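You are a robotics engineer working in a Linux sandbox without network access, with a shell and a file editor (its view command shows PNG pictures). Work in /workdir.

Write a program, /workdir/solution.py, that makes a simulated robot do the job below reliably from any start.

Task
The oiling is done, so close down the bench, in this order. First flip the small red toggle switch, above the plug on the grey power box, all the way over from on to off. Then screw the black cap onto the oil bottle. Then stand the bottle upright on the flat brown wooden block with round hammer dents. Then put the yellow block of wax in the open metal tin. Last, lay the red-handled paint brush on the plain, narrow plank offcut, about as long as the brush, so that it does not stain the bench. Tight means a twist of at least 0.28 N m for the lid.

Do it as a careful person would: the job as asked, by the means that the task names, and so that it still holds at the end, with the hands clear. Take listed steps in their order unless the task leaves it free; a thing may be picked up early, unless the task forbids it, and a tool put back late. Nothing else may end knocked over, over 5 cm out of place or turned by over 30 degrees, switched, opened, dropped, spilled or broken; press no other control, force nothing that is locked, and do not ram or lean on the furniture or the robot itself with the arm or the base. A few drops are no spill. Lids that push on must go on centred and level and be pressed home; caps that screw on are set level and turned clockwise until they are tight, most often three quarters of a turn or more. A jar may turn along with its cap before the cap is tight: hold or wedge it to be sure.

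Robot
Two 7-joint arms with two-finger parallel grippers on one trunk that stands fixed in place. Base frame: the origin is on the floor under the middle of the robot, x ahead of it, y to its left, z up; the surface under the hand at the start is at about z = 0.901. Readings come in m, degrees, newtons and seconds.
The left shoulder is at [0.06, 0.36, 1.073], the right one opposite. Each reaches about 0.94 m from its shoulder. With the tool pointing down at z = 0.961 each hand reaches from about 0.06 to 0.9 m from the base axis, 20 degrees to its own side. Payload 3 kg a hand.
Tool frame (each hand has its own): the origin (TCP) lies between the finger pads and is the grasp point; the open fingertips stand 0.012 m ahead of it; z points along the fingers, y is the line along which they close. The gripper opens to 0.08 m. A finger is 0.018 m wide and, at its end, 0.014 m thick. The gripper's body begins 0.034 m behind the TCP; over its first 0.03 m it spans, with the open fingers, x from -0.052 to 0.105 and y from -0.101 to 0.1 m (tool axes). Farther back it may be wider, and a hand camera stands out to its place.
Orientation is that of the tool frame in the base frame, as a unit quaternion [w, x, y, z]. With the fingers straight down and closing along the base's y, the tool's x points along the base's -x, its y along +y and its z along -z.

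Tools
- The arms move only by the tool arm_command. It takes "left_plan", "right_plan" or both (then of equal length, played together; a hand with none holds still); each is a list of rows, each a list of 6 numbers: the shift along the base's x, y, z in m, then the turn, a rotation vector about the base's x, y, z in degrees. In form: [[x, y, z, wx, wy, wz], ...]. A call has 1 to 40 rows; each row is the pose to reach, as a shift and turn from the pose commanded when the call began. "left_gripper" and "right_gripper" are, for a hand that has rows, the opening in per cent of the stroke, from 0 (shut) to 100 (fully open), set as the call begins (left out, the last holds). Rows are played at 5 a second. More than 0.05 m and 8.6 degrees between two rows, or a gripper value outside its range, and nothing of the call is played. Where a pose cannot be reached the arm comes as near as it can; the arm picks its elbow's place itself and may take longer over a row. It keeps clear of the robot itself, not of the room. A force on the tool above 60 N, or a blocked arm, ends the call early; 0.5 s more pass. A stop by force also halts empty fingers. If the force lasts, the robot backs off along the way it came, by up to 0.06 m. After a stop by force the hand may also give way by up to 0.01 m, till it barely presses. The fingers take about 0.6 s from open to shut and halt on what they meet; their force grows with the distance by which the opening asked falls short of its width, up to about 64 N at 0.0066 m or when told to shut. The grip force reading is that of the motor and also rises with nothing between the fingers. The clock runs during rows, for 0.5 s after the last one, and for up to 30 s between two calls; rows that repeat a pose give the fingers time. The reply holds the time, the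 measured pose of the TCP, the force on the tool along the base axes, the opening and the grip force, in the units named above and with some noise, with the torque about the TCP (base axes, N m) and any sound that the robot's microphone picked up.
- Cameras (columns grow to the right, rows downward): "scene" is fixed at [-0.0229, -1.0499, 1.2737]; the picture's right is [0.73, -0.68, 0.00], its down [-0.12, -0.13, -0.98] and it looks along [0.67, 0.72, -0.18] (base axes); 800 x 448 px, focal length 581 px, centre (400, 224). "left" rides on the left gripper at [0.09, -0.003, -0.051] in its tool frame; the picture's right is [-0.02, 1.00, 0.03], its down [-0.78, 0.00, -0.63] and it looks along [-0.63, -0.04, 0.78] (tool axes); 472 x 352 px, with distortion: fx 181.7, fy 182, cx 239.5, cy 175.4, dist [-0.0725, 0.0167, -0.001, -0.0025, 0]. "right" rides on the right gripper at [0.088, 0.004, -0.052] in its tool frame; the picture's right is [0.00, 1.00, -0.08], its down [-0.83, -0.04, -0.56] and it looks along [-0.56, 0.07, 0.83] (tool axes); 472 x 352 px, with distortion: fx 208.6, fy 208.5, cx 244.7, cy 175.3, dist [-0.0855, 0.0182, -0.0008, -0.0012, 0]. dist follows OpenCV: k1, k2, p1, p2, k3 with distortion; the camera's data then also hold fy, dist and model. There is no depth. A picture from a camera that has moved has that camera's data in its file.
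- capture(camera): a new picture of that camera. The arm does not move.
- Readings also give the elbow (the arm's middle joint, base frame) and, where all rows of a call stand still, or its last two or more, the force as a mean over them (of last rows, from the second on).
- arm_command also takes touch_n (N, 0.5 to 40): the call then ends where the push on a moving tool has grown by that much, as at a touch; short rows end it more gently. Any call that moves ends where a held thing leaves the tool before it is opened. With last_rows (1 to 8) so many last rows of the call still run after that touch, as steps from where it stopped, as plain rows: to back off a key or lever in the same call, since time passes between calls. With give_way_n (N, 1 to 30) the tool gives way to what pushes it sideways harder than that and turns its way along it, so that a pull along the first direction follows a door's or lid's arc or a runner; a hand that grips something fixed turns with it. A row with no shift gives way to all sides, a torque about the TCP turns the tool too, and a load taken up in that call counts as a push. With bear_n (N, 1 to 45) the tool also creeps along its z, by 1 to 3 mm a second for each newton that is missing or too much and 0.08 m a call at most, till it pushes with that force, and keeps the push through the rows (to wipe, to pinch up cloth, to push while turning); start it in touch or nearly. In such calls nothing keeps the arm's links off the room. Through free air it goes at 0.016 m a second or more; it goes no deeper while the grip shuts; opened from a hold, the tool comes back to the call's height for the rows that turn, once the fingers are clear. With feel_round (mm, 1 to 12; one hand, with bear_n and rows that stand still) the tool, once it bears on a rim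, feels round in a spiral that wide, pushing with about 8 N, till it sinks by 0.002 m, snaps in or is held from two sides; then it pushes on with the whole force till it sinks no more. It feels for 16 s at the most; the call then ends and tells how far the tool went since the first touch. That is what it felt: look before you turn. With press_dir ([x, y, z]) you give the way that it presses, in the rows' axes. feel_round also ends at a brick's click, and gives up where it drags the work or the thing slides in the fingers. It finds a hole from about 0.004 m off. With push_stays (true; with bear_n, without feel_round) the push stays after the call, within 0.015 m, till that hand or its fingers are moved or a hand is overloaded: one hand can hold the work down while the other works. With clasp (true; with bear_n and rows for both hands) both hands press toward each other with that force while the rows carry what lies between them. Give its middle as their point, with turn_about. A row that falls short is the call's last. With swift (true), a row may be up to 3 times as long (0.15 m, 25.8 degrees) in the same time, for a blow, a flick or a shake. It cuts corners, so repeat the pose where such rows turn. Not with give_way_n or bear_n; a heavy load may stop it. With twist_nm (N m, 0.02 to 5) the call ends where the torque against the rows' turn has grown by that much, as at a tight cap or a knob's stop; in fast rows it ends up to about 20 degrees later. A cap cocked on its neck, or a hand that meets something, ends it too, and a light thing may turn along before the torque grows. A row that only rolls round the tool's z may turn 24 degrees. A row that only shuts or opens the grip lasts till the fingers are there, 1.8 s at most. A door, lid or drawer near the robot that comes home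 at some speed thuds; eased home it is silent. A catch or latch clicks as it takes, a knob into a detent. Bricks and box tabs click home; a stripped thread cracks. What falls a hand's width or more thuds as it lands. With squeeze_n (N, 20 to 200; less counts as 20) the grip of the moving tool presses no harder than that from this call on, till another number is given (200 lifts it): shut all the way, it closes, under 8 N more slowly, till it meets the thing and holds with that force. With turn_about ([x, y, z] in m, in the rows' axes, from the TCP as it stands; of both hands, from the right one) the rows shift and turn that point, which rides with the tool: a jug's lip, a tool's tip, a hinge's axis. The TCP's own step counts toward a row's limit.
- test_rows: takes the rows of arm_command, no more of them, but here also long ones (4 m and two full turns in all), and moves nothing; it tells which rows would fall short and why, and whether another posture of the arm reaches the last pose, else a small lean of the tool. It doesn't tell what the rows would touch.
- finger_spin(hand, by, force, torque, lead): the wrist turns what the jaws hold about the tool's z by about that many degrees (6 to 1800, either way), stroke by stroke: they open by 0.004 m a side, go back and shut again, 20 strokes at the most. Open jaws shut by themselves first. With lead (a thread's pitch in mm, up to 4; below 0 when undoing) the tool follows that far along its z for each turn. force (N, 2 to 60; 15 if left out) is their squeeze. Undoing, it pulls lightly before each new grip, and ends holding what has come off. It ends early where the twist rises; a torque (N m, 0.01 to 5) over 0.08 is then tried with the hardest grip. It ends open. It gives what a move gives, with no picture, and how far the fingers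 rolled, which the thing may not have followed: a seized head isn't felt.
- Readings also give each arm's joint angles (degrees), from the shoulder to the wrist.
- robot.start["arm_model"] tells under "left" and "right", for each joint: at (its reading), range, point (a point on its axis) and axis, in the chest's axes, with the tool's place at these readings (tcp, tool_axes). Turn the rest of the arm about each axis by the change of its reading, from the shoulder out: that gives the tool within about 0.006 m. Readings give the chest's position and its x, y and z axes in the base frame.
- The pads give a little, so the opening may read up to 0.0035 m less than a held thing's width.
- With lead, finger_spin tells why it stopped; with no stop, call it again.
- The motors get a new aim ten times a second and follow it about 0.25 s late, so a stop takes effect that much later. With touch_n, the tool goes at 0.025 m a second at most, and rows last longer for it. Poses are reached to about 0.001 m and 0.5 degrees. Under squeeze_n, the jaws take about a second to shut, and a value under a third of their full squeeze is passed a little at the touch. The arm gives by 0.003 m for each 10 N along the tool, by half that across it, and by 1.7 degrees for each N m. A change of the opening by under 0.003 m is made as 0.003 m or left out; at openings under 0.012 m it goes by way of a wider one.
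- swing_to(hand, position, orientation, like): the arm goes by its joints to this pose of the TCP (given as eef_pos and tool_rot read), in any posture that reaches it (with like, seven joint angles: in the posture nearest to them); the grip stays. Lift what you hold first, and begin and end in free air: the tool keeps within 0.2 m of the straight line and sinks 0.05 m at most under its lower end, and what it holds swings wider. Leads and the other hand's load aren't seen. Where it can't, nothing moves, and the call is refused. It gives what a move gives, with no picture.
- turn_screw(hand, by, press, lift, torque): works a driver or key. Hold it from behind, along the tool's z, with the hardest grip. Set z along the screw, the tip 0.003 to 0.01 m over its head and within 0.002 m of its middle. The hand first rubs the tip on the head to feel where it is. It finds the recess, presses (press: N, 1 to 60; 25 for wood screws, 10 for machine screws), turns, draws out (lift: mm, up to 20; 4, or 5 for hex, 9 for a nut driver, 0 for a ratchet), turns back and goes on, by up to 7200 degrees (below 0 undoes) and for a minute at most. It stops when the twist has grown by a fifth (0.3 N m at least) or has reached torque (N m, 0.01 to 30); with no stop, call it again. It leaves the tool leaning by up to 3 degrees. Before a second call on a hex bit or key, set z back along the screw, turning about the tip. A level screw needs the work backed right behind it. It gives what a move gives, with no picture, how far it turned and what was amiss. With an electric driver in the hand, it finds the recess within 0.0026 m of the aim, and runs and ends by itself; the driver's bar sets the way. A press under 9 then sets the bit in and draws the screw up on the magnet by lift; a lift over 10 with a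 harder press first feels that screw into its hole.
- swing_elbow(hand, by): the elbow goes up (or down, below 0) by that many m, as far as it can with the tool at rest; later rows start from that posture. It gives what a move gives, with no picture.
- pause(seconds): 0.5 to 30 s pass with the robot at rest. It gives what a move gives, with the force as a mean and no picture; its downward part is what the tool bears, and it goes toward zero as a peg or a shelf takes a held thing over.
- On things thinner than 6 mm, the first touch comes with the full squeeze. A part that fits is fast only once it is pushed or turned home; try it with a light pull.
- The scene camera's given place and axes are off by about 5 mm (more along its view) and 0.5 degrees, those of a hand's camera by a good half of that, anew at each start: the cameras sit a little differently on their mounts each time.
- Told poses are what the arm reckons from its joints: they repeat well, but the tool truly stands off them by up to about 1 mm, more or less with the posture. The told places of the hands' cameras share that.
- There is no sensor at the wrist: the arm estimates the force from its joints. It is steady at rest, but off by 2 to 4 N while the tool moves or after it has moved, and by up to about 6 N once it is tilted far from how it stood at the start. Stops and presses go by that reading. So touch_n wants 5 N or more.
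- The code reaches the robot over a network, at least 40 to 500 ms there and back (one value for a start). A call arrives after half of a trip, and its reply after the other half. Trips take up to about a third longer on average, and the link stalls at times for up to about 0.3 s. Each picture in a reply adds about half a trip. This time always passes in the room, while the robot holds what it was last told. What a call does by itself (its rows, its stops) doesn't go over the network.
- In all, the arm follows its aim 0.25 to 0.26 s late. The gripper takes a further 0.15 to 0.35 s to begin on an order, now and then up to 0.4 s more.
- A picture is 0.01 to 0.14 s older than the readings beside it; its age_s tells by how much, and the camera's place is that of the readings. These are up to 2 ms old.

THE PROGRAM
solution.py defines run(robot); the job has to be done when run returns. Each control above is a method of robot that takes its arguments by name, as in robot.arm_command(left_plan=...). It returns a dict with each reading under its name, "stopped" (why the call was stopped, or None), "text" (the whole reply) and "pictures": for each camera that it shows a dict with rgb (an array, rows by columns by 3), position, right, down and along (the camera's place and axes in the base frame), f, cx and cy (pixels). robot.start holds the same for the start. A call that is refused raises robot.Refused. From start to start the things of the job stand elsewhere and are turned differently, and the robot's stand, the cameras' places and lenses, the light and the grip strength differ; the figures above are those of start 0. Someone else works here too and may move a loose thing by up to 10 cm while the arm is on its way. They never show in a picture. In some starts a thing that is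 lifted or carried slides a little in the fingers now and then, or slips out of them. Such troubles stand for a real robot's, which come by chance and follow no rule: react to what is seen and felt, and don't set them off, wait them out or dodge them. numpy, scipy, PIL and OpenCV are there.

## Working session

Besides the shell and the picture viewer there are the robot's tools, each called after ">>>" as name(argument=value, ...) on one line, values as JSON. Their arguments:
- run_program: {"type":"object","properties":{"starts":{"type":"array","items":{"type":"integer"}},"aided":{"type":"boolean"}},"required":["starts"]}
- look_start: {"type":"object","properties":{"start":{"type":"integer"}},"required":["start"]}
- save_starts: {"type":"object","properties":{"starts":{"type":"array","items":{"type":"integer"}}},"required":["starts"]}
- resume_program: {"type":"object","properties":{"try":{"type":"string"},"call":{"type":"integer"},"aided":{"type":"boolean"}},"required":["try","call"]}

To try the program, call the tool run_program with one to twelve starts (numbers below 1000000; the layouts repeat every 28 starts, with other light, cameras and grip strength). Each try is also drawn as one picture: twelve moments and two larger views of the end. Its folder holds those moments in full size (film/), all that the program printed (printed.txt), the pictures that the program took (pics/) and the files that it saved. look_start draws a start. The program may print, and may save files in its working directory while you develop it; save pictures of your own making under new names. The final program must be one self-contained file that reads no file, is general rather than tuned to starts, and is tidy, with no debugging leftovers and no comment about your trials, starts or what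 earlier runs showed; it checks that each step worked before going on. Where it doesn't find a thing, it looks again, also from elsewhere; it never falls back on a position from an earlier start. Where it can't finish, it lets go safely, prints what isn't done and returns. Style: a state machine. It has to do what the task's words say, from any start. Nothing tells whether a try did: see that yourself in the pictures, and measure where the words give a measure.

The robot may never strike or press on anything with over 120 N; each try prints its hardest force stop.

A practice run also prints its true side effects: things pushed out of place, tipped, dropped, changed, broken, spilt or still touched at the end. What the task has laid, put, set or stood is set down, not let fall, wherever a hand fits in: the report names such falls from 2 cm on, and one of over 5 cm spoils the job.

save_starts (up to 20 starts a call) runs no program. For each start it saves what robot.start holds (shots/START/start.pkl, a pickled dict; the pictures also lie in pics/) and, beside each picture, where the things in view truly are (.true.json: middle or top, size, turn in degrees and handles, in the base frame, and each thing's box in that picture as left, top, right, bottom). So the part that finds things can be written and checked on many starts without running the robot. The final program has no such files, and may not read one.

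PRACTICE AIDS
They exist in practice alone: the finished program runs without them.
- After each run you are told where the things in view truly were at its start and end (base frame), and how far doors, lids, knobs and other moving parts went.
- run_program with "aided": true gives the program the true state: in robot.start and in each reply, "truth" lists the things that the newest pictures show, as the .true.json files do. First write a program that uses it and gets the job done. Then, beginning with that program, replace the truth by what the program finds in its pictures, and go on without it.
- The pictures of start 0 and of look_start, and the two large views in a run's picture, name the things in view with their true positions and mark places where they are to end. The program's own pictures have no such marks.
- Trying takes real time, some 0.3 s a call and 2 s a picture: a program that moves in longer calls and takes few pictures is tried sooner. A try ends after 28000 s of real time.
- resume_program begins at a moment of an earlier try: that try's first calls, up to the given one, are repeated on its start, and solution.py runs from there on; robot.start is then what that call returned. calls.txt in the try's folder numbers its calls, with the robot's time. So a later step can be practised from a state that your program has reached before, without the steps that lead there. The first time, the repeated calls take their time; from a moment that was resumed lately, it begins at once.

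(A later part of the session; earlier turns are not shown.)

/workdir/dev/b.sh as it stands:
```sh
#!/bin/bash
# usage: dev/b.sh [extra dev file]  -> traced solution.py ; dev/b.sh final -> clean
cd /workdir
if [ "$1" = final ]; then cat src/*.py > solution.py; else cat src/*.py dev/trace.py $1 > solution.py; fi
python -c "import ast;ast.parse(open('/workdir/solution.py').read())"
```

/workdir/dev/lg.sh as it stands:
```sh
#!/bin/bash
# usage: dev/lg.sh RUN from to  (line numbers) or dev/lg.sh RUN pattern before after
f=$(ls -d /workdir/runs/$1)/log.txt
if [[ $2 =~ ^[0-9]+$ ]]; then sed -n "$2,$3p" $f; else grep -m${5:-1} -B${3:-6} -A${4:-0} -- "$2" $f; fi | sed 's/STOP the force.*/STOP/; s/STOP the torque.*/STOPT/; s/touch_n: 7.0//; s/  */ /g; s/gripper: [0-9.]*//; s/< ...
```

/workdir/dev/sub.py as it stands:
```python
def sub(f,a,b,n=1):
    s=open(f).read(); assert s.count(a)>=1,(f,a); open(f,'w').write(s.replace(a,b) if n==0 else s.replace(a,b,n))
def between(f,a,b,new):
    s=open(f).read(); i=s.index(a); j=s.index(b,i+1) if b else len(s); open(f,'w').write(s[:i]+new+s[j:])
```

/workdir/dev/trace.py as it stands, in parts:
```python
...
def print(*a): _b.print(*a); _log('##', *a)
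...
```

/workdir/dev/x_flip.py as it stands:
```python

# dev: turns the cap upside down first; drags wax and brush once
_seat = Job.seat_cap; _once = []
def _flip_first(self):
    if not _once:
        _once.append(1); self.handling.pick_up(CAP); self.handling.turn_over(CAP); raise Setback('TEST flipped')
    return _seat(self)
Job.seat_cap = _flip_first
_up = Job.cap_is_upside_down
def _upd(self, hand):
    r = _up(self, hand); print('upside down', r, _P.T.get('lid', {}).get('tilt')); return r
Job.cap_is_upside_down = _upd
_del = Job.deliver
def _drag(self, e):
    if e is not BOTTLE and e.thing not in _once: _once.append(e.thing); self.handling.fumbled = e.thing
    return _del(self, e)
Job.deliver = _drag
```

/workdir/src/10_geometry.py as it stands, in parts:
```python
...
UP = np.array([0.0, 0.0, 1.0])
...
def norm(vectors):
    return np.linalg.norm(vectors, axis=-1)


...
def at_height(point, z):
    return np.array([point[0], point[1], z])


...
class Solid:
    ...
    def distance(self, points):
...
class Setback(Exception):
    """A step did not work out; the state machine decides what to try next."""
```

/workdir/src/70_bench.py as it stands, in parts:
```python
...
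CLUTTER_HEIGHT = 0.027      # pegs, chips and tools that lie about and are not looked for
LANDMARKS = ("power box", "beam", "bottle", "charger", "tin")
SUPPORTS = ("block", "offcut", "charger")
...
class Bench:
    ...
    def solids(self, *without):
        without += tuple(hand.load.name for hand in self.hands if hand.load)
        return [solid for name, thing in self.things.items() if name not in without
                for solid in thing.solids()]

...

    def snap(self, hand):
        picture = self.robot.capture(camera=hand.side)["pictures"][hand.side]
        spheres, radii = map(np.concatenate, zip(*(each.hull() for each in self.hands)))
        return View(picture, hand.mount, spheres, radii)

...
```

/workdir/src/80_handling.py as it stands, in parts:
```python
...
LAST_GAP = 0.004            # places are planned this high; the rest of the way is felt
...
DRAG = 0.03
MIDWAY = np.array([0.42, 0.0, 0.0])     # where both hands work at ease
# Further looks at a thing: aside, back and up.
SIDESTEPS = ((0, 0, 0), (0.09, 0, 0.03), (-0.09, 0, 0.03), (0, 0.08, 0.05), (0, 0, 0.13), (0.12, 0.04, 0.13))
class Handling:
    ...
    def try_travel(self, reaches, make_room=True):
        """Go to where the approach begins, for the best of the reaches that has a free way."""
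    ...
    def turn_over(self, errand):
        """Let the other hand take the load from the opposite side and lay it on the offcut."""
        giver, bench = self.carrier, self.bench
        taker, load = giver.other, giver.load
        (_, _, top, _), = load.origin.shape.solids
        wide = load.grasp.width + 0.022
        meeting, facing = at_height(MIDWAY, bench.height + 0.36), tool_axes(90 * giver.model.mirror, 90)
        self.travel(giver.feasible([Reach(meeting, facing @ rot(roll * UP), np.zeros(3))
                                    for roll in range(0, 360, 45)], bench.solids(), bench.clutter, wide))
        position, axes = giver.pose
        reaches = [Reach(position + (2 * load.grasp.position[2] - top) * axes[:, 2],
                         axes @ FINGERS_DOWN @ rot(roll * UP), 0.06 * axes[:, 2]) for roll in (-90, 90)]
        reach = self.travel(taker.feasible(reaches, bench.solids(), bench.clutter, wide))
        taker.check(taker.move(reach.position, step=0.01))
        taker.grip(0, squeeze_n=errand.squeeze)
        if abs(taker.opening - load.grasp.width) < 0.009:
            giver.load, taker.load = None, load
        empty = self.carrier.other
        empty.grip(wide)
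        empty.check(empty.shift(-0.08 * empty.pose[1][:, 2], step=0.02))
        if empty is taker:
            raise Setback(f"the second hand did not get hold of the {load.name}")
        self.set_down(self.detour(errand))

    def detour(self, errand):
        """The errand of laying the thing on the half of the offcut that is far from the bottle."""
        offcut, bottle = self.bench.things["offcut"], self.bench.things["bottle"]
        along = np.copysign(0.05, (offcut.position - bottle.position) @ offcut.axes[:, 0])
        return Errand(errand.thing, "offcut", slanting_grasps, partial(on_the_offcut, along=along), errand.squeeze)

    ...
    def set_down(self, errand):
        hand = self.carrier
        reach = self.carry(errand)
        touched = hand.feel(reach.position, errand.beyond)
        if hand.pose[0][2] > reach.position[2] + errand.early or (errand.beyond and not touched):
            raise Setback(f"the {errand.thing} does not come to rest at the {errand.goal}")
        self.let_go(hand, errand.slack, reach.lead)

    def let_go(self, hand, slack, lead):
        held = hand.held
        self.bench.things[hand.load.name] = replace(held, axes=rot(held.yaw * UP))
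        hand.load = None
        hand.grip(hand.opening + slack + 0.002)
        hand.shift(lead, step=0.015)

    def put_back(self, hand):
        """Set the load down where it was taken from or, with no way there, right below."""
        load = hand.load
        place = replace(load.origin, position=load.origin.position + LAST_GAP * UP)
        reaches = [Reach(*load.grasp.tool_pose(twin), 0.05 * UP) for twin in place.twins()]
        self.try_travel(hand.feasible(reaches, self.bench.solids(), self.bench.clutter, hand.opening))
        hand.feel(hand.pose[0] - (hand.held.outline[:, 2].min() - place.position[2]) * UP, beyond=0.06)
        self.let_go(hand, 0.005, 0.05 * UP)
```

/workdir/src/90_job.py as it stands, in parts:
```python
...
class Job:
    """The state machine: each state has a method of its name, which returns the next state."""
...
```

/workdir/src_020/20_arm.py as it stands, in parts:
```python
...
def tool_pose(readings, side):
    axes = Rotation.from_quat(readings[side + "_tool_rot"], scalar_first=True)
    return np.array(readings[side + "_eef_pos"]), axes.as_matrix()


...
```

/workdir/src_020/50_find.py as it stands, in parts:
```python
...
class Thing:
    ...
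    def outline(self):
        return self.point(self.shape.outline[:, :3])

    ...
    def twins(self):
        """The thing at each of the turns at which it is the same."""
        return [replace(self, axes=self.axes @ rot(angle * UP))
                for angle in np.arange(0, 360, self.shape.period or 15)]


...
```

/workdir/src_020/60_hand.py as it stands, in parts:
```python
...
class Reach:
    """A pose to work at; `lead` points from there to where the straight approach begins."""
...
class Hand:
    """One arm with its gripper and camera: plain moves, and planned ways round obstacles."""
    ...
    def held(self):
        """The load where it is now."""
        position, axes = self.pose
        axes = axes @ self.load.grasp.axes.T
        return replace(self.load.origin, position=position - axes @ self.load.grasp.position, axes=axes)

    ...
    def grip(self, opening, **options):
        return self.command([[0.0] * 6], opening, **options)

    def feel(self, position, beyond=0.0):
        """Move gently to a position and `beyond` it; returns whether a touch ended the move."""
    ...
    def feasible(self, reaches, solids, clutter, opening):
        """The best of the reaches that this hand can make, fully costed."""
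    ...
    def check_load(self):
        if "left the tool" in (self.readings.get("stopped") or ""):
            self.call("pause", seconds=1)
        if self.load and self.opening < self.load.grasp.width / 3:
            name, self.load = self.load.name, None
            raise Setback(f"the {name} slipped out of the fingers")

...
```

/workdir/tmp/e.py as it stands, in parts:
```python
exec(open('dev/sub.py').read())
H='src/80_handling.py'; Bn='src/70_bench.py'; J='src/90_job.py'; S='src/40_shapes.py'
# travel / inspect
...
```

>>> run_program(starts=[1,2,21,25], aided=true)

```text
start 1: the program ran to its end; ended at 422 s after 232 calls; force stops 0; side effects: none; picture: runs/022_start1/film.png
truly, at the start (base frame, m): power switch middle [0.834, -0.733, 1.108], turned to 24.9 degrees (shut -25.0, open 25.0); linseed oil bottle middle [0.524, -0.282, 0.986], turned 20.0 degrees; striking block middle [0.695, -0.167, 0.914], turned 139.0 degrees; beeswax block middle [0.608, -0.384, 0.914], turned 161.0 degrees; open tin middle [0.881, -0.457, 0.933], turned 38.0 degrees; paint brush middle [0.652, -0.617, 0.91], turned -42.0 degrees; wood offcut middle [0.528, -0.124, 0.918], turned 52.0 degrees
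truly, at the end (base frame, m): power switch middle [0.834, -0.733, 1.095], turned to -25.0 degrees (shut -25.0, open 25.0); linseed oil bottle middle [0.695, -0.166, 1.01], turned -10.0 degrees; striking block middle [0.695, -0.167, 0.914], turned 139.0 degrees; beeswax block middle [0.882, -0.46, 0.935], turned 175.0 degrees; open tin middle [0.882, -0.459, 0.933], turned 38.0 degrees; paint brush middle [0.53, -0.124, 0.942], turned 51.0 degrees; wood offcut middle [0.531, -0.126, 0.918], turned 53.0 degrees
truly, parts that move: power switch turns from -25 (shut) to 25 (open) degrees: 24.9 at the start, -25 to 24.9 on the way, -25 at the end; vice jaw slides from -70 (shut) to 49 (open) mm: -0 at the start, -0 to -0 on the way, -0 at the end; bolt drawer slides from 0 (shut) to 330 (open) mm: 0 at the start, 0 to 0 on the way, 0 at the end; vice handle turns from 0 (shut) to 360 (open) degrees: -0 at the start, -0 to -0 on the way, -0 at the end
SEAT_CAP: TEST flipped
upside down True 180
LAY_BRUSH: the brush slipped out of the fingers
All done.

start 2: the program ran to its end; ended at 381 s after 231 calls; force stops 0; side effects: oil bottle/cap on the floor; picture: runs/022_start2/film.png
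truly, at the start (base frame, m): power switch middle [0.961, 0.222, 1.101], turned to 24.9 degrees (shut -25.0, open 25.0); linseed oil bottle middle [0.54, 0.3, 0.979], turned 122.0 degrees; striking block middle [0.504, 0.446, 0.907], turned -164.0 degrees; beeswax block middle [0.561, 0.131, 0.907], turned -28.0 degrees; open tin middle [0.842, 0.477, 0.926], turned 65.0 degrees; paint brush middle [0.754, 0.159, 0.903], turned -3.0 degrees; wood offcut middle [0.357, 0.337, 0.913], turned -71.0 degrees; oak peg middle [0.611, 0.499, 0.907], turned -48.0 degrees
truly, at the end (base frame, m): power switch middle [0.961, 0.222, 1.089], turned to -25.0 degrees (shut -25.0, open 25.0); linseed oil bottle middle [0.54, 0.3, 0.979], turned 122.0 degrees; striking block middle [0.504, 0.446, 0.907], turned -164.0 degrees; beeswax block middle [0.561, 0.131, 0.907], turned -28.0 degrees; open tin middle [0.842, 0.477, 0.926], turned 65.0 degrees; paint brush middle [0.754, 0.159, 0.903], turned -3.0 degrees; wood offcut middle [0.357, 0.337, 0.913], turned -71.0 degrees
truly, parts that move: power switch turns from -25 (shut) to 25 (open) degrees: 24.9 at the start, -25 to 24.9 on the way, -25 at the end; second timber screw slides from 0 (shut) to 35 (open) mm: 0 at the start, 0 to 0 on the way, 0 at the end; first timber screw slides from 0 (shut) to 35 (open) mm: 0 at the start, 0 to 0 on the way, 0 at the end; vice jaw slides from -70 (shut) to 49 (open) mm: -0 at the start, -0 to -0 on the way, -0 at the end; square lock nut turns from 0 (shut) to 180 (open) degrees: 180 at the start, 180 to 180 on the way, 180 at the end; vice handle turns from 0 (shut) to 360 (open) degrees: -0 at the start, -0 to -0 on the way, -0 at the end
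SEAT_CAP: there is no free way to the work
arm gap 0.016 call 56 feel<put_back<clear_hands
arm gap -0.039 call 57 feel<put_back<clear_hands
arm gap -0.039 call 58 grip<let_go<put_back
arm gap 0.010 call 59 move<shift<let_go
SURVEY: not found: cap
SURVEY: not found: cap
SURVEY: not found: cap
SURVEY: not found: cap
SURVEY: not found: cap
Not done: put the cap on the bottle; screw the cap tight; stand the bottle on the block; put the wax in the tin; lay the brush on the offcut

start 21: the program ran to its end; ended at 403 s after 223 calls; force stops 0; side effects: none; picture: runs/022_start21/film.png
truly, at the start (base frame, m): power switch middle [0.949, 0.237, 1.115], turned to 24.9 degrees (shut -25.0, open 25.0); linseed oil bottle middle [0.496, 0.308, 0.993], turned 129.0 degrees; striking block middle [0.361, 0.524, 0.921], turned -175.0 degrees; beeswax block middle [0.596, 0.251, 0.921], turned 82.0 degrees; open tin middle [0.768, 0.486, 0.94], turned -176.0 degrees; paint brush middle [0.75, 0.169, 0.917], turned 8.0 degrees; wood offcut middle [0.33, 0.228, 0.926], turned 36.0 degrees; lid middle [0.513, 0.2, 0.917], turned 54.0 degrees
truly, at the end (base frame, m): power switch middle [0.949, 0.237, 1.102], turned to -25.0 degrees (shut -25.0, open 25.0); linseed oil bottle middle [0.363, 0.524, 1.018], turned 52.0 degrees; striking block middle [0.361, 0.524, 0.921], turned -175.0 degrees; beeswax block middle [0.766, 0.485, 0.942], turned -122.0 degrees; open tin middle [0.766, 0.485, 0.94], turned 178.0 degrees; paint brush middle [0.33, 0.229, 0.952], turned 35.0 degrees; wood offcut middle [0.33, 0.228, 0.926], turned 36.0 degrees; lid middle [0.363, 0.524, 1.097], turned -123.0 degrees; oak peg middle [0.5, 0.809, 0.921], turned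 -87.0 degrees
truly, parts that move: power switch turns from -25 (shut) to 25 (open) degrees: 24.9 at the start, -25 to 24.9 on the way, -25 at the end; second timber screw slides from 0 (shut) to 35 (open) mm: 0 at the start, 0 to 0 on the way, 0 at the end; first timber screw slides from 0 (shut) to 35 (open) mm: 0 at the start, 0 to 0 on the way, 0 at the end; vice jaw slides from -70 (shut) to 49 (open) mm: -0 at the start, -0 to -0 on the way, -0 at the end; vice handle turns from 0 (shut) to 360 (open) degrees: -0 at the start, -0 to -0 on the way, -0 at the end; square lock nut turns from 0 (shut) to 180 (open) degrees: 180 at the start, 180 to 180 on the way, 180 at the end; bolt drawer slides from 0 (shut) to 330 (open) mm: 0 at the start, 0 to 0 on the way, 0 at the end
SEAT_CAP: TEST flipped
upside down True 179
All done.

start 25: the program ran to its end; ended at 475 s after 230 calls; force stops 0; side effects: none; picture: runs/022_start25/film.png
truly, at the start (base frame, m): power switch middle [0.987, -0.166, 1.116], turned to 24.9 degrees (shut -25.0, open 25.0); linseed oil bottle middle [0.559, -0.068, 0.993], turned 41.0 degrees; striking block middle [0.489, 0.168, 0.922], turned -9.0 degrees; beeswax block middle [0.574, 0.023, 0.921], turned 12.0 degrees; open tin middle [0.649, -0.066, 0.94], turned 92.0 degrees; paint brush middle [0.777, -0.206, 0.918], turned -4.0 degrees; wood offcut middle [0.372, -0.074, 0.928], turned -128.0 degrees; oak peg middle [0.649, 0.172, 0.921], turned -69.0 degrees; wooden mallet middle [0.675, 0.443, 0.944], turned 89.0 degrees; wood chip middle [0.687, 0.029, 0.911], turned 180.0 degrees; oak peg middle [0.582, 0.422, 0.921], turned -98.0 degrees
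truly, at the end (base frame, m): power switch middle [0.987, -0.166, 1.103], turned to -25.0 degrees (shut -25.0, open 25.0); linseed oil bottle middle [0.489, 0.167, 1.02], turned -77.0 degrees; striking block middle [0.489, 0.168, 0.922], turned -9.0 degrees; beeswax block middle [0.647, -0.066, 0.942], turned 65.0 degrees; open tin middle [0.647, -0.065, 0.94], turned 91.0 degrees; paint brush middle [0.371, -0.078, 0.954], turned 52.0 degrees; wood offcut middle [0.376, -0.077, 0.928], turned -126.0 degrees
truly, parts that move: power switch turns from -25 (shut) to 25 (open) degrees: 24.9 at the start, -25 to 24.9 on the way, -25 at the end; second timber screw slides from 0 (shut) to 35 (open) mm: 0 at the start, 0 to 0 on the way, 0 at the end; first timber screw slides from 0 (shut) to 35 (open) mm: 0 at the start, 0 to 0 on the way, 0 at the end; vice jaw slides from -70 (shut) to 49 (open) mm: -0 at the start, -0 to -0 on the way, -0 at the end; vice handle turns from 0 (shut) to 360 (open) degrees: -0 at the start, -0 to -0 on the way, -0 at the end; square lock nut turns from 0 (shut) to 180 (open) degrees: 180 at the start, 180 to 180 on the way, 180 at the end; bolt drawer slides from 0 (shut) to 330 (open) mm: 0 at the start, 0 to 0 on the way, 0 at the end
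SEAT_CAP: TEST flipped
upside down True 180
All done.
```

```bash
cd /workdir; dev/lg.sh 022_start2 'no free way' 14 6 | cut -c1-150; dev/lg.sh 022_start25 'TEST' 22 0 | grep -v snap| cut -c1-150;  grep 'drag_free' -A1 runs/022_start25/log.txt | grep -v 'snap\|^--' | cut -c1-130
```

```text
42 t90 l go n14 p338.4,386.5,1014.7 o54.0 F-2,0,-0 Mz0.12 q-25,-51,21,168,18,62,-16  
43 snap#16 l seize<pick_up<_flip_first
 locate cap True [339.1 387.5 930.1] yaw79 s0.53 true [338. 385. 938.] yaw-41.0
44 t92 l go n1 p338.6,387.6,1015.7 o54.0 F-0,-1,0 Mz0.02 q-25,-51,20,168,18,62,-17  
45 t96 l feel<seize<pick_up n11 p339.5,387.1,944.6 o54.0 F-0,-1,1 Mz0.07 q 
46 t98 l grip<seize<pick_up n1 p339.4,387.0,944.7 o30.8 F0,-1,1 Mz0.05 q squeeze_n: 40,  
47 t100 l move<seize<pick_up n4 p338.9,388.0,1015.1 o30.8 F-2,-0,0 Mz0.08 q 
48 t103 l go<travel<turn_over n12 p419.9,-0.5,1254.6 o30.8 F0,1,-1 Mz-0.10 q6,-27,18,142,107,73,-27 
49 t108 r go<travel<turn_over n19 p419.2,-75.5,1254.7 o54.0 F-2,-3,3 Mz-0.76 q89,-60,-51,148,64,27,-108  
50 t110 r go<travel<turn_over n0 p419.6,-75.6,1254.6 o54.0 F-1,-1,4 Mz-0.46 q41,-33,-20,146,91,64,-117 by: 0.3 
51 t113 r move<turn_over<_flip_first n7 p419.6,-13.1,1253.3 o54.0 F-0,-3,4 Mz-0.50 q 
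52 t115 r grip<turn_over<_flip_first n1 p419.8,-13.2,1253.4 o31.2 F-0,-4,4 Mz-0.43 q squeeze_n: 40,  
53 t116 l grip<turn_over<_flip_first n1 p420.3,-0.3,1254.8 o53.6 F1,0,-2 Mz-0.14 q  
54 t118 l move<shift<turn_over n5 p420.5,79.5,1255.3 o53.6 F2,-0,-2 Mz-0.28 q 
## SEAT_CAP: there is no free way to the work
55 t119 r move<rise<clear_hands n2 p420.2,-13.1,1304.2 o31.2 F-1,-3,1 Mz-0.61 q 
## arm gap 0.016 call 56 feel<put_back<clear_hands
56 t135 r feel<put_back<clear_hands n40 p420.4,-12.8,947.4 o31.2 F-1,-3,3 Mz-0.48 q 
## arm gap -0.039 call 57 feel<put_back<clear_hands
57 t141 r feel<put_back<clear_hands n29 p420.3,-13.3,890.8 o31.2 F-0,-2,3 Mz-0.33 q 
## arm gap -0.039 call 58 grip<let_go<put_back
 locate cap True [ 340.4 -115.6 945.1] yaw-23 s0.46 true [ 339. -116. 954.] yaw116.0
43 t85 l go n1 p340.2,-115.3,1030.5 o53.9 F-1,-2,1 Mz0.07 q12,5,48,121,-4,56,70  
44 t89 l feel<seize<pick_up n11 p340.6,-115.2,960.0 o53.9 F-1,-1,2 Mz0.06 q 
45 t91 l grip<seize<pick_up n1 p340.6,-115.2,959.9 o30.8 F-1,-0,1 Mz0.07 q squeeze_n: 40,  
46 t93 l move<seize<pick_up n4 p340.5,-115.9,1030.1 o30.4 F-1,-2,-0 Mz0.00 q 
47 t96 l go<travel<turn_over n12 p420.6,0.9,1268.4 o30.4 F-1,-1,2 Mz0.36 q26,-26,2,140,103,65,-28 
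48 t101 r go<travel<turn_over n19 p422.3,-72.8,1268.4 o53.9 F4,-3,2 Mz0.54 q8,-31,6,145,98,80,65  
49 t103 r move<turn_over<_flip_first n7 p419.9,-13.2,1268.5 o53.9 F2,-1,3 Mz0.44 q 
50 t105 r grip<turn_over<_flip_first n1 p419.6,-13.0,1268.3 o30.8 F1,-2,2 Mz0.50 q squeeze_n: 40,  
51 t107 l grip<turn_over<_flip_first n1 p419.9,0.8,1267.9 o53.6 F-1,0,1 Mz0.31 q  
52 t108 l move<shift<turn_over n4 p420.0,80.1,1268.3 o53.6 F-1,-1,3 Mz0.24 q 
53 t113 l go<park<travel n19 p366.5,798.7,1337.8 o79.4 F0,-1,0 Mz-0.03 q-5,2,-51,78,2,102,-56  
54 t116 r go n13 p340.2,-116.3,1023.4 o30.8 F0,1,1 Mz0.11 q4,-34,37,153,24,58,75 
55 t118 r go n0 p340.1,-115.9,1023.7 o30.8 F1,0,2 Mz0.06 q21,-30,20,154,12,55,84 by: 0.3 
 grasp [ 0.2 0.4 14.8] [0. 0.1 0.2] held [ 339.6 -115.9 1008.9] yaw-53 s0.46 true [ 340. -116. 1016.] yaw-71.0
 locate offcut True [371.9 -73.7 908.2] yaw52 s0.59 true [372. -74. 928.] yaw-128.0
57 t120 r go n1 p337.9,-115.5,1023.1 o30.8 F1,-0,2 Mz0.04 q21,-30,20,154,12,55,84 
58 t124 r feel<set_down<turn_over n18 p340.6,-115.6,962.0 o30.8 F1,1,3 Mz0.09 q STOP
59 t126 r grip<let_go<set_down n1 p339.9,-116.4,962.0 o44.8 F1,0,1 Mz0.04 q  
60 t127 r move<shift<let_go n5 p339.3,-116.8,1021.7 o44.8 F1,1,0 Mz-0.04 q 
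## SEAT_CAP: TEST flipped
   locate wax True [572.   21.9 908.2] yaw13 s0.48  true [574.  23. 921.] yaw12.0
181 t367 r feel<drag_free<pick_up n17 p571.8,22.5,945.6 o0.0 F1,1,2 Mz0.27 q touch_n: 7.0 STOP the force on the tool changed by as
182 t370 r drag_free<pick_up<deliver n8 p552.6,1.4,945.7 o0.0 F2,0,8 Mz0.05 q   
183 t371 r move<shift<drag_free n3 p551.0,1.3,1011.7 o0.0 F1,2,2 Mz0.07 q   
   locate wax True [556.3   1.8 908.2] yaw12 s0.51  true [554.   2. 921.] yaw12.0
   locate brush True [ 778.2 -205.1  908.2] yaw-3 s0.41  true [ 777. -206.  918.] yaw-4.0
210 t439 r feel<drag_free<pick_up n18 p718.3,-202.7,936.6 o0.0 F0,-0,2 Mz0.11 q touch_n: 7.0 STOP the force on the tool changed by
211 t441 r drag_free<pick_up<deliver n8 p717.9,-230.9,936.4 o0.0 F-0,2,8 Mz0.08 q   
212 t444 r move<shift<drag_free n3 p718.4,-231.3,1002.1 o0.0 F-0,-0,1 Mz0.07 q   
   locate brush True [ 778.5 -226.7  908.2] yaw2 s0.48  true [ 777. -227.  918.] yaw2.0
```

```bash
cd /workdir && python - <<'E'
exec(open('dev/sub.py').read())
H='src/80_handling.py'; J='src/90_job.py'; B='src/70_bench.py'; S='src/40_shapes.py'
between(H,'    def put_back(self, hand):',None,'''    def put_back(self, hand):
        """Set the load down where it was taken from or, with no way there, on a bare spot."""
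        bench, load = self.bench, hand.load
        room = norm(load.origin.shape.outline[:, :2]).max() + 0.015
        for spot in [load.origin.position, *bench.bare_spots(room)[:12]]:
            place = replace(load.origin, position=spot + LAST_GAP * UP)
            reaches = [Reach(*load.grasp.tool_pose(twin), 0.05 * UP) for twin in place.twins()]
            reach = self.try_travel(hand.feasible(reaches, bench.solids(), bench.clutter, hand.opening + 0.005))
            if reach and hand.feel(reach.position, beyond=0.045):
                self.let_go(hand, 0.005, reach.lead)
                return
        raise Setback(f"there is nowhere to put the {load.name} down")


''')
sub(B,'    def snap(self, hand):','''    def bare_spots(self, room):
        """Spots between two things, and so surely on the bench, with that much room; handiest first."""
        spots = [at_height(a.position + share * (b.position - a.position), self.height)
                 for a, b in itertools.combinations(self.things.values(), 2) for share in (0.3, 0.5, 0.7)]
        spots = [spot for spot in spots if min(solid.distance(spot) for solid in self.solids()) > room]
        return sorted(spots, key=lambda spot: norm(spot - MIDWAY))

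    def snap(self, hand):''')
sub(H,'MIDWAY = np.array([0.42, 0.0, 0.0])     # where both hands work at ease\n','')
sub(B,'LANDMARKS =','MIDWAY = np.array([0.42, 0.0, 0.0])     # where both hands work at ease\nLANDMARKS =')
sub(H,'''        self.set_down(self.detour(errand))

''','''        self.put_back(taker)

''')
sub(H,'from the opposite side and lay it on the offcut.','from the opposite side and lay it down.')
E
cat > dev/x_drop.py <<'E'

# dev: lets the cap, the wax and the brush go once, somewhere on their way
_play = Hand.play; _left = {}
def _dropping(self, poses, opening=None, **o):
    n = self.load.name if self.load else None
    if not _left:
        g = np.random.default_rng(int(np.asarray(self.robot.start['pictures']['left']['rgb']).sum()))
        _left.update(wax=int(g.integers(3, 13)), brush=int(g.integers(4, 22)), cap=int(g.integers(3, 11)))
    if n in _left and _left[n] >= 0 and 'touch_n' not in o:
        k = _left[n]; _left[n] -= len(poses)
        if _left[n] < 0:
            if k: _play(self, poses[:k], opening, **o)
            print('DROP', n, np.round(self.held.position, 3))
            self.grip(self.opening + 0.012); self.grip(0); self.check_load()
            return _play(self, poses[k:], opening, **o)
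    return _play(self, poses, opening, **o)
Hand.play = _dropping
_up = Job.cap_is_upside_down
def _upd(self, hand):
    r = _up(self, hand); t = _P.T.get('lid', {}).get('tilt')
    if r or t: print('upside down', r, t)
    return r
Job.cap_is_upside_down = _upd
E
dev/b.sh dev/x_flip.py
```

```text
(no output)
```

>>> run_program(starts=[2], aided=true)

```text
start 2: the program ran to its end; ended at 499 s after 234 calls; force stops 0; side effects: none; picture: runs/023_start2/film.png
truly, at the start (base frame, m): power switch middle [0.961, 0.222, 1.101], turned to 24.9 degrees (shut -25.0, open 25.0); linseed oil bottle middle [0.54, 0.3, 0.979], turned 122.0 degrees; striking block middle [0.504, 0.446, 0.907], turned -164.0 degrees; beeswax block middle [0.561, 0.131, 0.907], turned -28.0 degrees; open tin middle [0.842, 0.477, 0.926], turned 65.0 degrees; paint brush middle [0.754, 0.159, 0.903], turned -3.0 degrees; wood offcut middle [0.357, 0.337, 0.913], turned -71.0 degrees; oak peg middle [0.611, 0.499, 0.907], turned -48.0 degrees
truly, at the end (base frame, m): power switch middle [0.961, 0.222, 1.089], turned to -25.0 degrees (shut -25.0, open 25.0); linseed oil bottle middle [0.504, 0.446, 1.003], turned 137.0 degrees; striking block middle [0.504, 0.446, 0.907], turned -164.0 degrees; beeswax block middle [0.843, 0.478, 0.928], turned -116.0 degrees; open tin middle [0.843, 0.478, 0.926], turned 63.0 degrees; paint brush middle [0.356, 0.339, 0.939], turned 107.0 degrees; wood offcut middle [0.357, 0.337, 0.913], turned -71.0 degrees
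truly, parts that move: power switch turns from -25 (shut) to 25 (open) degrees: 24.9 at the start, -25 to 24.9 on the way, -25 at the end; second timber screw slides from 0 (shut) to 35 (open) mm: 0 at the start, 0 to 0 on the way, 0 at the end; first timber screw slides from 0 (shut) to 35 (open) mm: 0 at the start, 0 to 0 on the way, 0 at the end; vice jaw slides from -70 (shut) to 49 (open) mm: -0 at the start, -0 to -0 on the way, -0 at the end; square lock nut turns from 0 (shut) to 180 (open) degrees: 180 at the start, 180 to 180 on the way, 180 at the end; vice handle turns from 0 (shut) to 360 (open) degrees: -0 at the start, -0 to -0 on the way, -0 at the end; bolt drawer slides from 0 (shut) to 330 (open) mm: 0 at the start, 0 to 0 on the way, 0 at the end
SEAT_CAP: TEST flipped
upside down True 180
LAY_BRUSH: the brush slipped out of the fingers
All done.
```

```bash
cd /workdir && dev/b.sh dev/x_drop.py
```

```text
(no output)
```

>>> run_program(starts=[2,9,10,11,12,13,14,15], aided=true)

```text
start 2: the program ran to its end; ended at 627 s after 336 calls; force stops 0; side effects: none; picture: runs/024_start2/film.png
truly, at the start (base frame, m): power switch middle [0.961, 0.222, 1.101], turned to 24.9 degrees (shut -25.0, open 25.0); linseed oil bottle middle [0.54, 0.3, 0.979], turned 122.0 degrees; striking block middle [0.504, 0.446, 0.907], turned -164.0 degrees; beeswax block middle [0.561, 0.131, 0.907], turned -28.0 degrees; open tin middle [0.842, 0.477, 0.926], turned 65.0 degrees; paint brush middle [0.754, 0.159, 0.903], turned -3.0 degrees; wood offcut middle [0.357, 0.337, 0.913], turned -71.0 degrees; oak peg middle [0.611, 0.499, 0.907], turned -48.0 degrees
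truly, at the end (base frame, m): power switch middle [0.961, 0.222, 1.089], turned to -25.0 degrees (shut -25.0, open 25.0); linseed oil bottle middle [0.504, 0.449, 1.003], turned 20.0 degrees; striking block middle [0.504, 0.446, 0.907], turned -164.0 degrees; beeswax block middle [0.843, 0.478, 0.928], turned -110.0 degrees; open tin middle [0.842, 0.478, 0.926], turned 65.0 degrees; paint brush middle [0.356, 0.336, 0.938], turned 108.0 degrees; wood offcut middle [0.357, 0.337, 0.913], turned -71.0 degrees
truly, parts that move: power switch turns from -25 (shut) to 25 (open) degrees: 24.9 at the start, -25 to 24.9 on the way, -25 at the end; second timber screw slides from 0 (shut) to 35 (open) mm: 0 at the start, 0 to 0 on the way, 0 at the end; first timber screw slides from 0 (shut) to 35 (open) mm: 0 at the start, 0 to 0 on the way, 0 at the end; vice jaw slides from -70 (shut) to 49 (open) mm: -0 at the start, -0 to -0 on the way, -0 at the end; square lock nut turns from 0 (shut) to 180 (open) degrees: 180 at the start, 180 to 180 on the way, 180 at the end; vice handle turns from 0 (shut) to 360 (open) degrees: -0 at the start, -0 to -0 on the way, -0 at the end; bolt drawer slides from 0 (shut) to 330 (open) mm: 0 at the start, 0 to 0 on the way, 0 at the end
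DROP cap [0.579 0.231 1.036]
SEAT_CAP: the cap slipped out of the fingers
upside down True 180
DROP wax [0.624 0.212 0.986]
STOW_WAX: the wax slipped out of the fingers
LAY_BRUSH: the brush slipped out of the fingers
LAY_BRUSH: there is no free way to the work
LAY_BRUSH: there is no free way to the work
DROP brush [0.747 0.171 0.947]
LAY_BRUSH: the brush slipped out of the fingers
LAY_BRUSH: the brush slipped out of the fingers
All done.

start 9: the program ran to its end; ended at 350 s after 198 calls; force stops 0; side effects: none; picture: runs/024_start9/film.png
truly, at the start (base frame, m): power switch middle [0.819, -0.682, 1.102], turned to 24.9 degrees (shut -25.0, open 25.0); linseed oil bottle middle [0.636, -0.263, 0.979], turned 175.0 degrees; striking block middle [0.739, -0.151, 0.909], turned -159.0 degrees; beeswax block middle [0.592, -0.45, 0.907], turned 38.0 degrees; open tin middle [0.851, -0.337, 0.926], turned 60.0 degrees; paint brush middle [0.676, -0.622, 0.904], turned -51.0 degrees; wood offcut middle [0.471, -0.181, 0.912], turned -171.0 degrees; lid middle [0.529, -0.419, 0.903], turned -91.0 degrees
truly, at the end (base frame, m): power switch middle [0.819, -0.682, 1.089], turned to -25.0 degrees (shut -25.0, open 25.0); linseed oil bottle middle [0.738, -0.152, 1.006], turned 146.0 degrees; striking block middle [0.739, -0.151, 0.909], turned -159.0 degrees; beeswax block middle [0.853, -0.332, 0.928], turned 160.0 degrees; open tin middle [0.852, -0.333, 0.926], turned 63.0 degrees; paint brush middle [0.473, -0.183, 0.936], turned 8.0 degrees; wood offcut middle [0.471, -0.181, 0.912], turned -171.0 degrees
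truly, parts that move: power switch turns from -25 (shut) to 25 (open) degrees: 24.9 at the start, -25 to 24.9 on the way, -25 at the end; vice jaw slides from -70 (shut) to 49 (open) mm: -0 at the start, -0 to -0 on the way, -0 at the end; square lock nut turns from 0 (shut) to 180 (open) degrees: 180 at the start, 180 to 180 on the way, 180 at the end; vice handle turns from 0 (shut) to 360 (open) degrees: -0 at the start, -0 to -0 on the way, -0 at the end; second timber screw slides from 0 (shut) to 35 (open) mm: 0 at the start, 0 to 0 on the way, 0 at the end; first timber screw slides from 0 (shut) to 35 (open) mm: 0 at the start, 0 to 0 on the way, 0 at the end
upside down False 1
DROP cap [ 0.55  -0.388  1.115]
SEAT_CAP: the cap slipped out of the fingers
DROP wax [ 0.59  -0.45   0.966]
STOW_WAX: the wax slipped out of the fingers
DROP brush [ 0.479 -0.24   1.002]
LAY_BRUSH: the brush slipped out of the fingers
All done.

start 10: the program ran to its end; ended at 542 s after 317 calls; force stops 0; side effects: none; picture: runs/024_start10/film.png
truly, at the start (base frame, m): power switch middle [0.857, -0.607, 1.107], turned to 24.9 degrees (shut -25.0, open 25.0); linseed oil bottle middle [0.662, -0.212, 0.985], turned 117.0 degrees; striking block middle [0.777, -0.077, 0.913], turned -32.0 degrees; beeswax block middle [0.727, -0.274, 0.913], turned 58.0 degrees; open tin middle [0.929, -0.303, 0.932], turned -104.0 degrees; paint brush middle [0.667, -0.484, 0.909], turned -44.0 degrees; wood offcut middle [0.535, -0.038, 0.919], turned 24.0 degrees
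truly, at the end (base frame, m): power switch middle [0.857, -0.607, 1.094], turned to -25.0 degrees (shut -25.0, open 25.0); linseed oil bottle middle [0.779, -0.074, 1.01], turned -19.0 degrees; striking block middle [0.777, -0.077, 0.913], turned -32.0 degrees; beeswax block middle [0.928, -0.3, 0.933], turned 51.0 degrees; open tin middle [0.928, -0.3, 0.932], turned -104.0 degrees; paint brush middle [0.536, -0.038, 0.945], turned 24.0 degrees; wood offcut middle [0.535, -0.038, 0.919], turned 24.0 degrees
truly, parts that move: power switch turns from -25 (shut) to 25 (open) degrees: 24.9 at the start, -25 to 24.9 on the way, -25 at the end; vice jaw slides from -70 (shut) to 49 (open) mm: -0 at the start, -0 to -0 on the way, -0 at the end; square lock nut turns from 0 (shut) to 180 (open) degrees: 180 at the start, 180 to 180 on the way, 180 at the end; vice handle turns from 0 (shut) to 360 (open) degrees: -0 at the start, -0 to -0 on the way, -0 at the end; bolt drawer slides from 0 (shut) to 330 (open) mm: 0 at the start, 0 to 0 on the way, 0 at the end; second timber screw slides from 0 (shut) to 35 (open) mm: 0 at the start, 0 to 0 on the way, 0 at the end; first timber screw slides from 0 (shut) to 35 (open) mm: 0 at the start, 0 to 0 on the way, 0 at the end
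DROP cap [ 0.597 -0.238  1.121]
SEAT_CAP: the cap slipped out of the fingers
SEAT_CAP: the cap's thread has not caught
upside down False 1
DROP wax [ 0.752 -0.274  0.986]
STOW_WAX: the wax slipped out of the fingers
DROP brush [ 0.534 -0.039  1.003]
LAY_BRUSH: the brush slipped out of the fingers
All done.

start 11: the program ran to its end; ended at 365 s after 225 calls; force stops 0; side effects: oil bottle/cap was dropped, not set down; paint brush was dropped, not set down; picture: runs/024_start11/film.png
truly, at the start (base frame, m): power switch middle [0.811, -0.635, 1.108], turned to 24.9 degrees (shut -25.0, open 25.0); linseed oil bottle middle [0.617, -0.297, 0.986], turned -6.0 degrees; striking block middle [0.656, -0.141, 0.915], turned -35.0 degrees; beeswax block middle [0.433, -0.305, 0.914], turned 76.0 degrees; open tin middle [0.796, -0.3, 0.933], turned -18.0 degrees; paint brush middle [0.648, -0.575, 0.91], turned 140.0 degrees; wood offcut middle [0.523, -0.036, 0.919], turned -129.0 degrees; lid middle [0.523, -0.334, 0.91], turned -65.0 degrees
truly, at the end (base frame, m): power switch middle [0.811, -0.635, 1.096], turned to -25.0 degrees (shut -25.0, open 25.0); linseed oil bottle middle [0.656, -0.143, 1.012], turned -36.0 degrees; striking block middle [0.656, -0.141, 0.915], turned -35.0 degrees; beeswax block middle [0.799, -0.3, 0.935], turned 8.0 degrees; open tin middle [0.799, -0.3, 0.933], turned -15.0 degrees; paint brush middle [0.524, -0.036, 0.944], turned 52.0 degrees; wood offcut middle [0.523, -0.036, 0.919], turned -129.0 degrees
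truly, parts that move: power switch turns from -25 (shut) to 25 (open) degrees: 24.9 at the start, -25 to 24.9 on the way, -25 at the end; vice jaw slides from -70 (shut) to 49 (open) mm: -0 at the start, -0 to -0 on the way, -0 at the end; vice handle turns from 0 (shut) to 360 (open) degrees: -0 at the start, -0 to -0 on the way, -0 at the end; square lock nut turns from 0 (shut) to 180 (open) degrees: 180 at the start, 180 to 180 on the way, 180 at the end; second timber screw slides from 0 (shut) to 35 (open) mm: 0 at the start, 0 to 0 on the way, 0 at the end
DROP cap [ 0.554 -0.323  1.121]
SEAT_CAP: the cap slipped out of the fingers
DROP wax [ 0.466 -0.304  0.974]
STOW_WAX: the wax slipped out of the fingers
DROP brush [ 0.603 -0.386  1.118]
LAY_BRUSH: the brush slipped out of the fingers
All done.

start 12: the program ran to its end; ended at 449 s after 291 calls; force stops 0; side effects: none; picture: runs/024_start12/film.png
truly, at the start (base frame, m): power switch middle [0.845, -0.611, 1.1], turned to 24.9 degrees (shut -25.0, open 25.0); linseed oil bottle middle [0.643, -0.313, 0.977], turned 119.0 degrees; striking block middle [0.707, -0.081, 0.905], turned 102.0 degrees; beeswax block middle [0.584, -0.396, 0.905], turned 151.0 degrees; open tin middle [0.884, -0.358, 0.924], turned 111.0 degrees; paint brush middle [0.615, -0.51, 0.902], turned -41.0 degrees; wood offcut middle [0.492, -0.063, 0.911], turned -132.0 degrees; lid middle [0.541, -0.282, 0.901], turned 19.0 degrees
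truly, at the end (base frame, m): power switch middle [0.845, -0.611, 1.087], turned to -25.0 degrees (shut -25.0, open 25.0); linseed oil bottle middle [0.707, -0.08, 1.001], turned 89.0 degrees; striking block middle [0.707, -0.081, 0.905], turned 102.0 degrees; beeswax block middle [0.891, -0.359, 0.926], turned -11.0 degrees; open tin middle [0.891, -0.358, 0.924], turned 112.0 degrees; paint brush middle [0.497, -0.056, 0.936], turned 48.0 degrees; wood offcut middle [0.492, -0.063, 0.911], turned -132.0 degrees
truly, parts that move: power switch turns from -25 (shut) to 25 (open) degrees: 24.9 at the start, -25 to 24.9 on the way, -25 at the end; vice jaw slides from -70 (shut) to 49 (open) mm: -0 at the start, -0 to -0 on the way, -0 at the end; vice handle turns from 0 (shut) to 360 (open) degrees: -0 at the start, -0 to -0 on the way, -0 at the end; square lock nut turns from 0 (shut) to 180 (open) degrees: 180 at the start, 180 to 180 on the way, 180 at the end; second timber screw slides from 0 (shut) to 35 (open) mm: 0 at the start, 0 to 0 on the way, 0 at the end; first timber screw slides from 0 (shut) to 35 (open) mm: 0 at the start, 0 to 0 on the way, 0 at the end
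DROP cap [ 0.542 -0.282  0.967]
SEAT_CAP: the cap slipped out of the fingers
upside down False 1
SEAT_CAP: the cap does not go on the neck
DROP wax [ 0.581 -0.393  0.948]
STOW_WAX: the wax slipped out of the fingers
All done.

start 13: the program ran to its end; ended at 401 s after 235 calls; force stops 0; side effects: none; picture: runs/024_start13/film.png
truly, at the start (base frame, m): power switch middle [0.712, -0.679, 1.109], turned to 24.9 degrees (shut -25.0, open 25.0); linseed oil bottle middle [0.556, -0.244, 0.986], turned 129.0 degrees; striking block middle [0.587, 0.052, 0.915], turned -144.0 degrees; beeswax block middle [0.541, -0.403, 0.914], turned 36.0 degrees; open tin middle [0.747, -0.141, 0.934], turned 130.0 degrees; paint brush middle [0.544, -0.547, 0.911], turned -53.0 degrees; wood offcut middle [0.357, -0.069, 0.92], turned 38.0 degrees
truly, at the end (base frame, m): power switch middle [0.712, -0.679, 1.096], turned to -25.0 degrees (shut -25.0, open 25.0); linseed oil bottle middle [0.586, 0.052, 1.011], turned 84.0 degrees; striking block middle [0.587, 0.052, 0.915], turned -144.0 degrees; beeswax block middle [0.744, -0.148, 0.935], turned 134.0 degrees; open tin middle [0.744, -0.147, 0.934], turned 129.0 degrees; paint brush middle [0.358, -0.068, 0.946], turned 39.0 degrees; wood offcut middle [0.357, -0.069, 0.92], turned 38.0 degrees
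truly, parts that move: power switch turns from -25 (shut) to 25 (open) degrees: 24.9 at the start, -25 to 24.9 on the way, -25 at the end; vice jaw slides from -70 (shut) to 49 (open) mm: -0 at the start, -0 to -0 on the way, -0 at the end; vice handle turns from 0 (shut) to 360 (open) degrees: -0 at the start, -0 to -0 on the way, -0 at the end; bolt drawer slides from 0 (shut) to 330 (open) mm: 0 at the start, 0 to 0 on the way, 0 at the end; second timber screw slides from 0 (shut) to 35 (open) mm: 0 at the start, 0 to 0 on the way, 0 at the end; first timber screw slides from 0 (shut) to 35 (open) mm: 0 at the start, 0 to 0 on the way, 0 at the end
DROP cap [ 0.491 -0.347  1.125]
SEAT_CAP: the cap slipped out of the fingers
upside down True 180
DROP wax [ 0.517 -0.373  0.976]
STOW_WAX: the wax slipped out of the fingers
DROP brush [ 0.52  -0.38   0.999]
LAY_BRUSH: the brush slipped out of the fingers
All done.

start 14: the program ran to its end; ended at 394 s after 222 calls; force stops 0; side effects: none; picture: runs/024_start14/film.png
truly, at the start (base frame, m): power switch middle [0.851, -0.524, 1.109], turned to 24.9 degrees (shut -25.0, open 25.0); linseed oil bottle middle [0.623, -0.158, 0.987], turned 25.0 degrees; striking block middle [0.669, 0.064, 0.916], turned -92.0 degrees; beeswax block middle [0.657, -0.266, 0.915], turned -131.0 degrees; open tin middle [0.858, -0.242, 0.934], turned 155.0 degrees; paint brush middle [0.654, -0.42, 0.911], turned -45.0 degrees; wood offcut middle [0.451, -0.016, 0.92], turned 154.0 degrees
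truly, at the end (base frame, m): power switch middle [0.851, -0.524, 1.096], turned to -25.0 degrees (shut -25.0, open 25.0); linseed oil bottle middle [0.668, 0.065, 1.013], turned -34.0 degrees; striking block middle [0.669, 0.064, 0.916], turned -92.0 degrees; beeswax block middle [0.866, -0.234, 0.936], turned -136.0 degrees; open tin middle [0.866, -0.234, 0.934], turned 155.0 degrees; paint brush middle [0.456, -0.016, 0.946], turned -26.0 degrees; wood offcut middle [0.451, -0.016, 0.92], turned 154.0 degrees
truly, parts that move: power switch turns from -25 (shut) to 25 (open) degrees: 24.9 at the start, -25 to 24.9 on the way, -25 at the end; vice jaw slides from -70 (shut) to 49 (open) mm: -0 at the start, -0 to -0 on the way, -0 at the end; vice handle turns from 0 (shut) to 360 (open) degrees: -0 at the start, -0 to -0 on the way, -0 at the end; second timber screw slides from 0 (shut) to 35 (open) mm: 0 at the start, 0 to 0 on the way, 0 at the end; bolt drawer slides from 0 (shut) to 330 (open) mm: 0 at the start, 0 to 0 on the way, 0 at the end
DROP cap [ 0.534 -0.167  0.979]
SEAT_CAP: the cap slipped out of the fingers
DROP wax [ 0.453 -0.049  0.998]
STOW_WAX: the wax slipped out of the fingers
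DROP brush [ 0.537 -0.185  1.001]
LAY_BRUSH: the brush slipped out of the fingers
All done.

start 15: the program ran to its end; ended at 345 s after 202 calls; force stops 0; side effects: none; picture: runs/024_start15/film.png
truly, at the start (base frame, m): power switch middle [0.887, -0.386, 1.109], turned to 24.9 degrees (shut -25.0, open 25.0); linseed oil bottle middle [0.609, -0.022, 0.986], turned 133.0 degrees; striking block middle [0.763, 0.093, 0.915], turned -34.0 degrees; beeswax block middle [0.701, -0.084, 0.914], turned 53.0 degrees; open tin middle [0.912, -0.058, 0.933], turned -135.0 degrees; paint brush middle [0.688, -0.281, 0.911], turned -46.0 degrees; wood offcut middle [0.518, 0.146, 0.918], turned 168.0 degrees; battery charger plug middle [0.887, -0.386, 1.017], turned -130.0 degrees; lid middle [0.555, -0.154, 0.91], turned -56.0 degrees
truly, at the end (base frame, m): power switch middle [0.887, -0.386, 1.096], turned to -25.0 degrees (shut -25.0, open 25.0); linseed oil bottle middle [0.762, 0.094, 1.012], turned 11.0 degrees; striking block middle [0.763, 0.093, 0.915], turned -34.0 degrees; beeswax block middle [0.916, -0.055, 0.94], turned -127.0 degrees; open tin middle [0.911, -0.06, 0.933], turned -136.0 degrees; paint brush middle [0.515, 0.146, 0.942], turned -12.0 degrees; wood offcut middle [0.518, 0.146, 0.918], turned 168.0 degrees
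truly, parts that move: power switch turns from -25 (shut) to 25 (open) degrees: 24.9 at the start, -25 to 24.9 on the way, -25 at the end; vice jaw slides from -70 (shut) to 49 (open) mm: -0 at the start, -0 to -0 on the way, -0 at the end; vice handle turns from 0 (shut) to 360 (open) degrees: -0 at the start, -0 to -0 on the way, -0 at the end; square lock nut turns from 0 (shut) to 180 (open) degrees: 180 at the start, 180 to 180 on the way, 180 at the end; second timber screw slides from 0 (shut) to 35 (open) mm: 0 at the start, 0 to 0 on the way, 0 at the end; bolt drawer slides from 0 (shut) to 330 (open) mm: 0 at the start, 0 to 0 on the way, 0 at the end
upside down False 1
DROP cap [ 0.556 -0.151  1.121]
SEAT_CAP: the cap slipped out of the fingers
DROP wax [ 0.73  -0.085  0.986]
STOW_WAX: the wax slipped out of the fingers
DROP brush [ 0.661 -0.211  0.994]
LAY_BRUSH: the brush slipped out of the fingers
All done.
```

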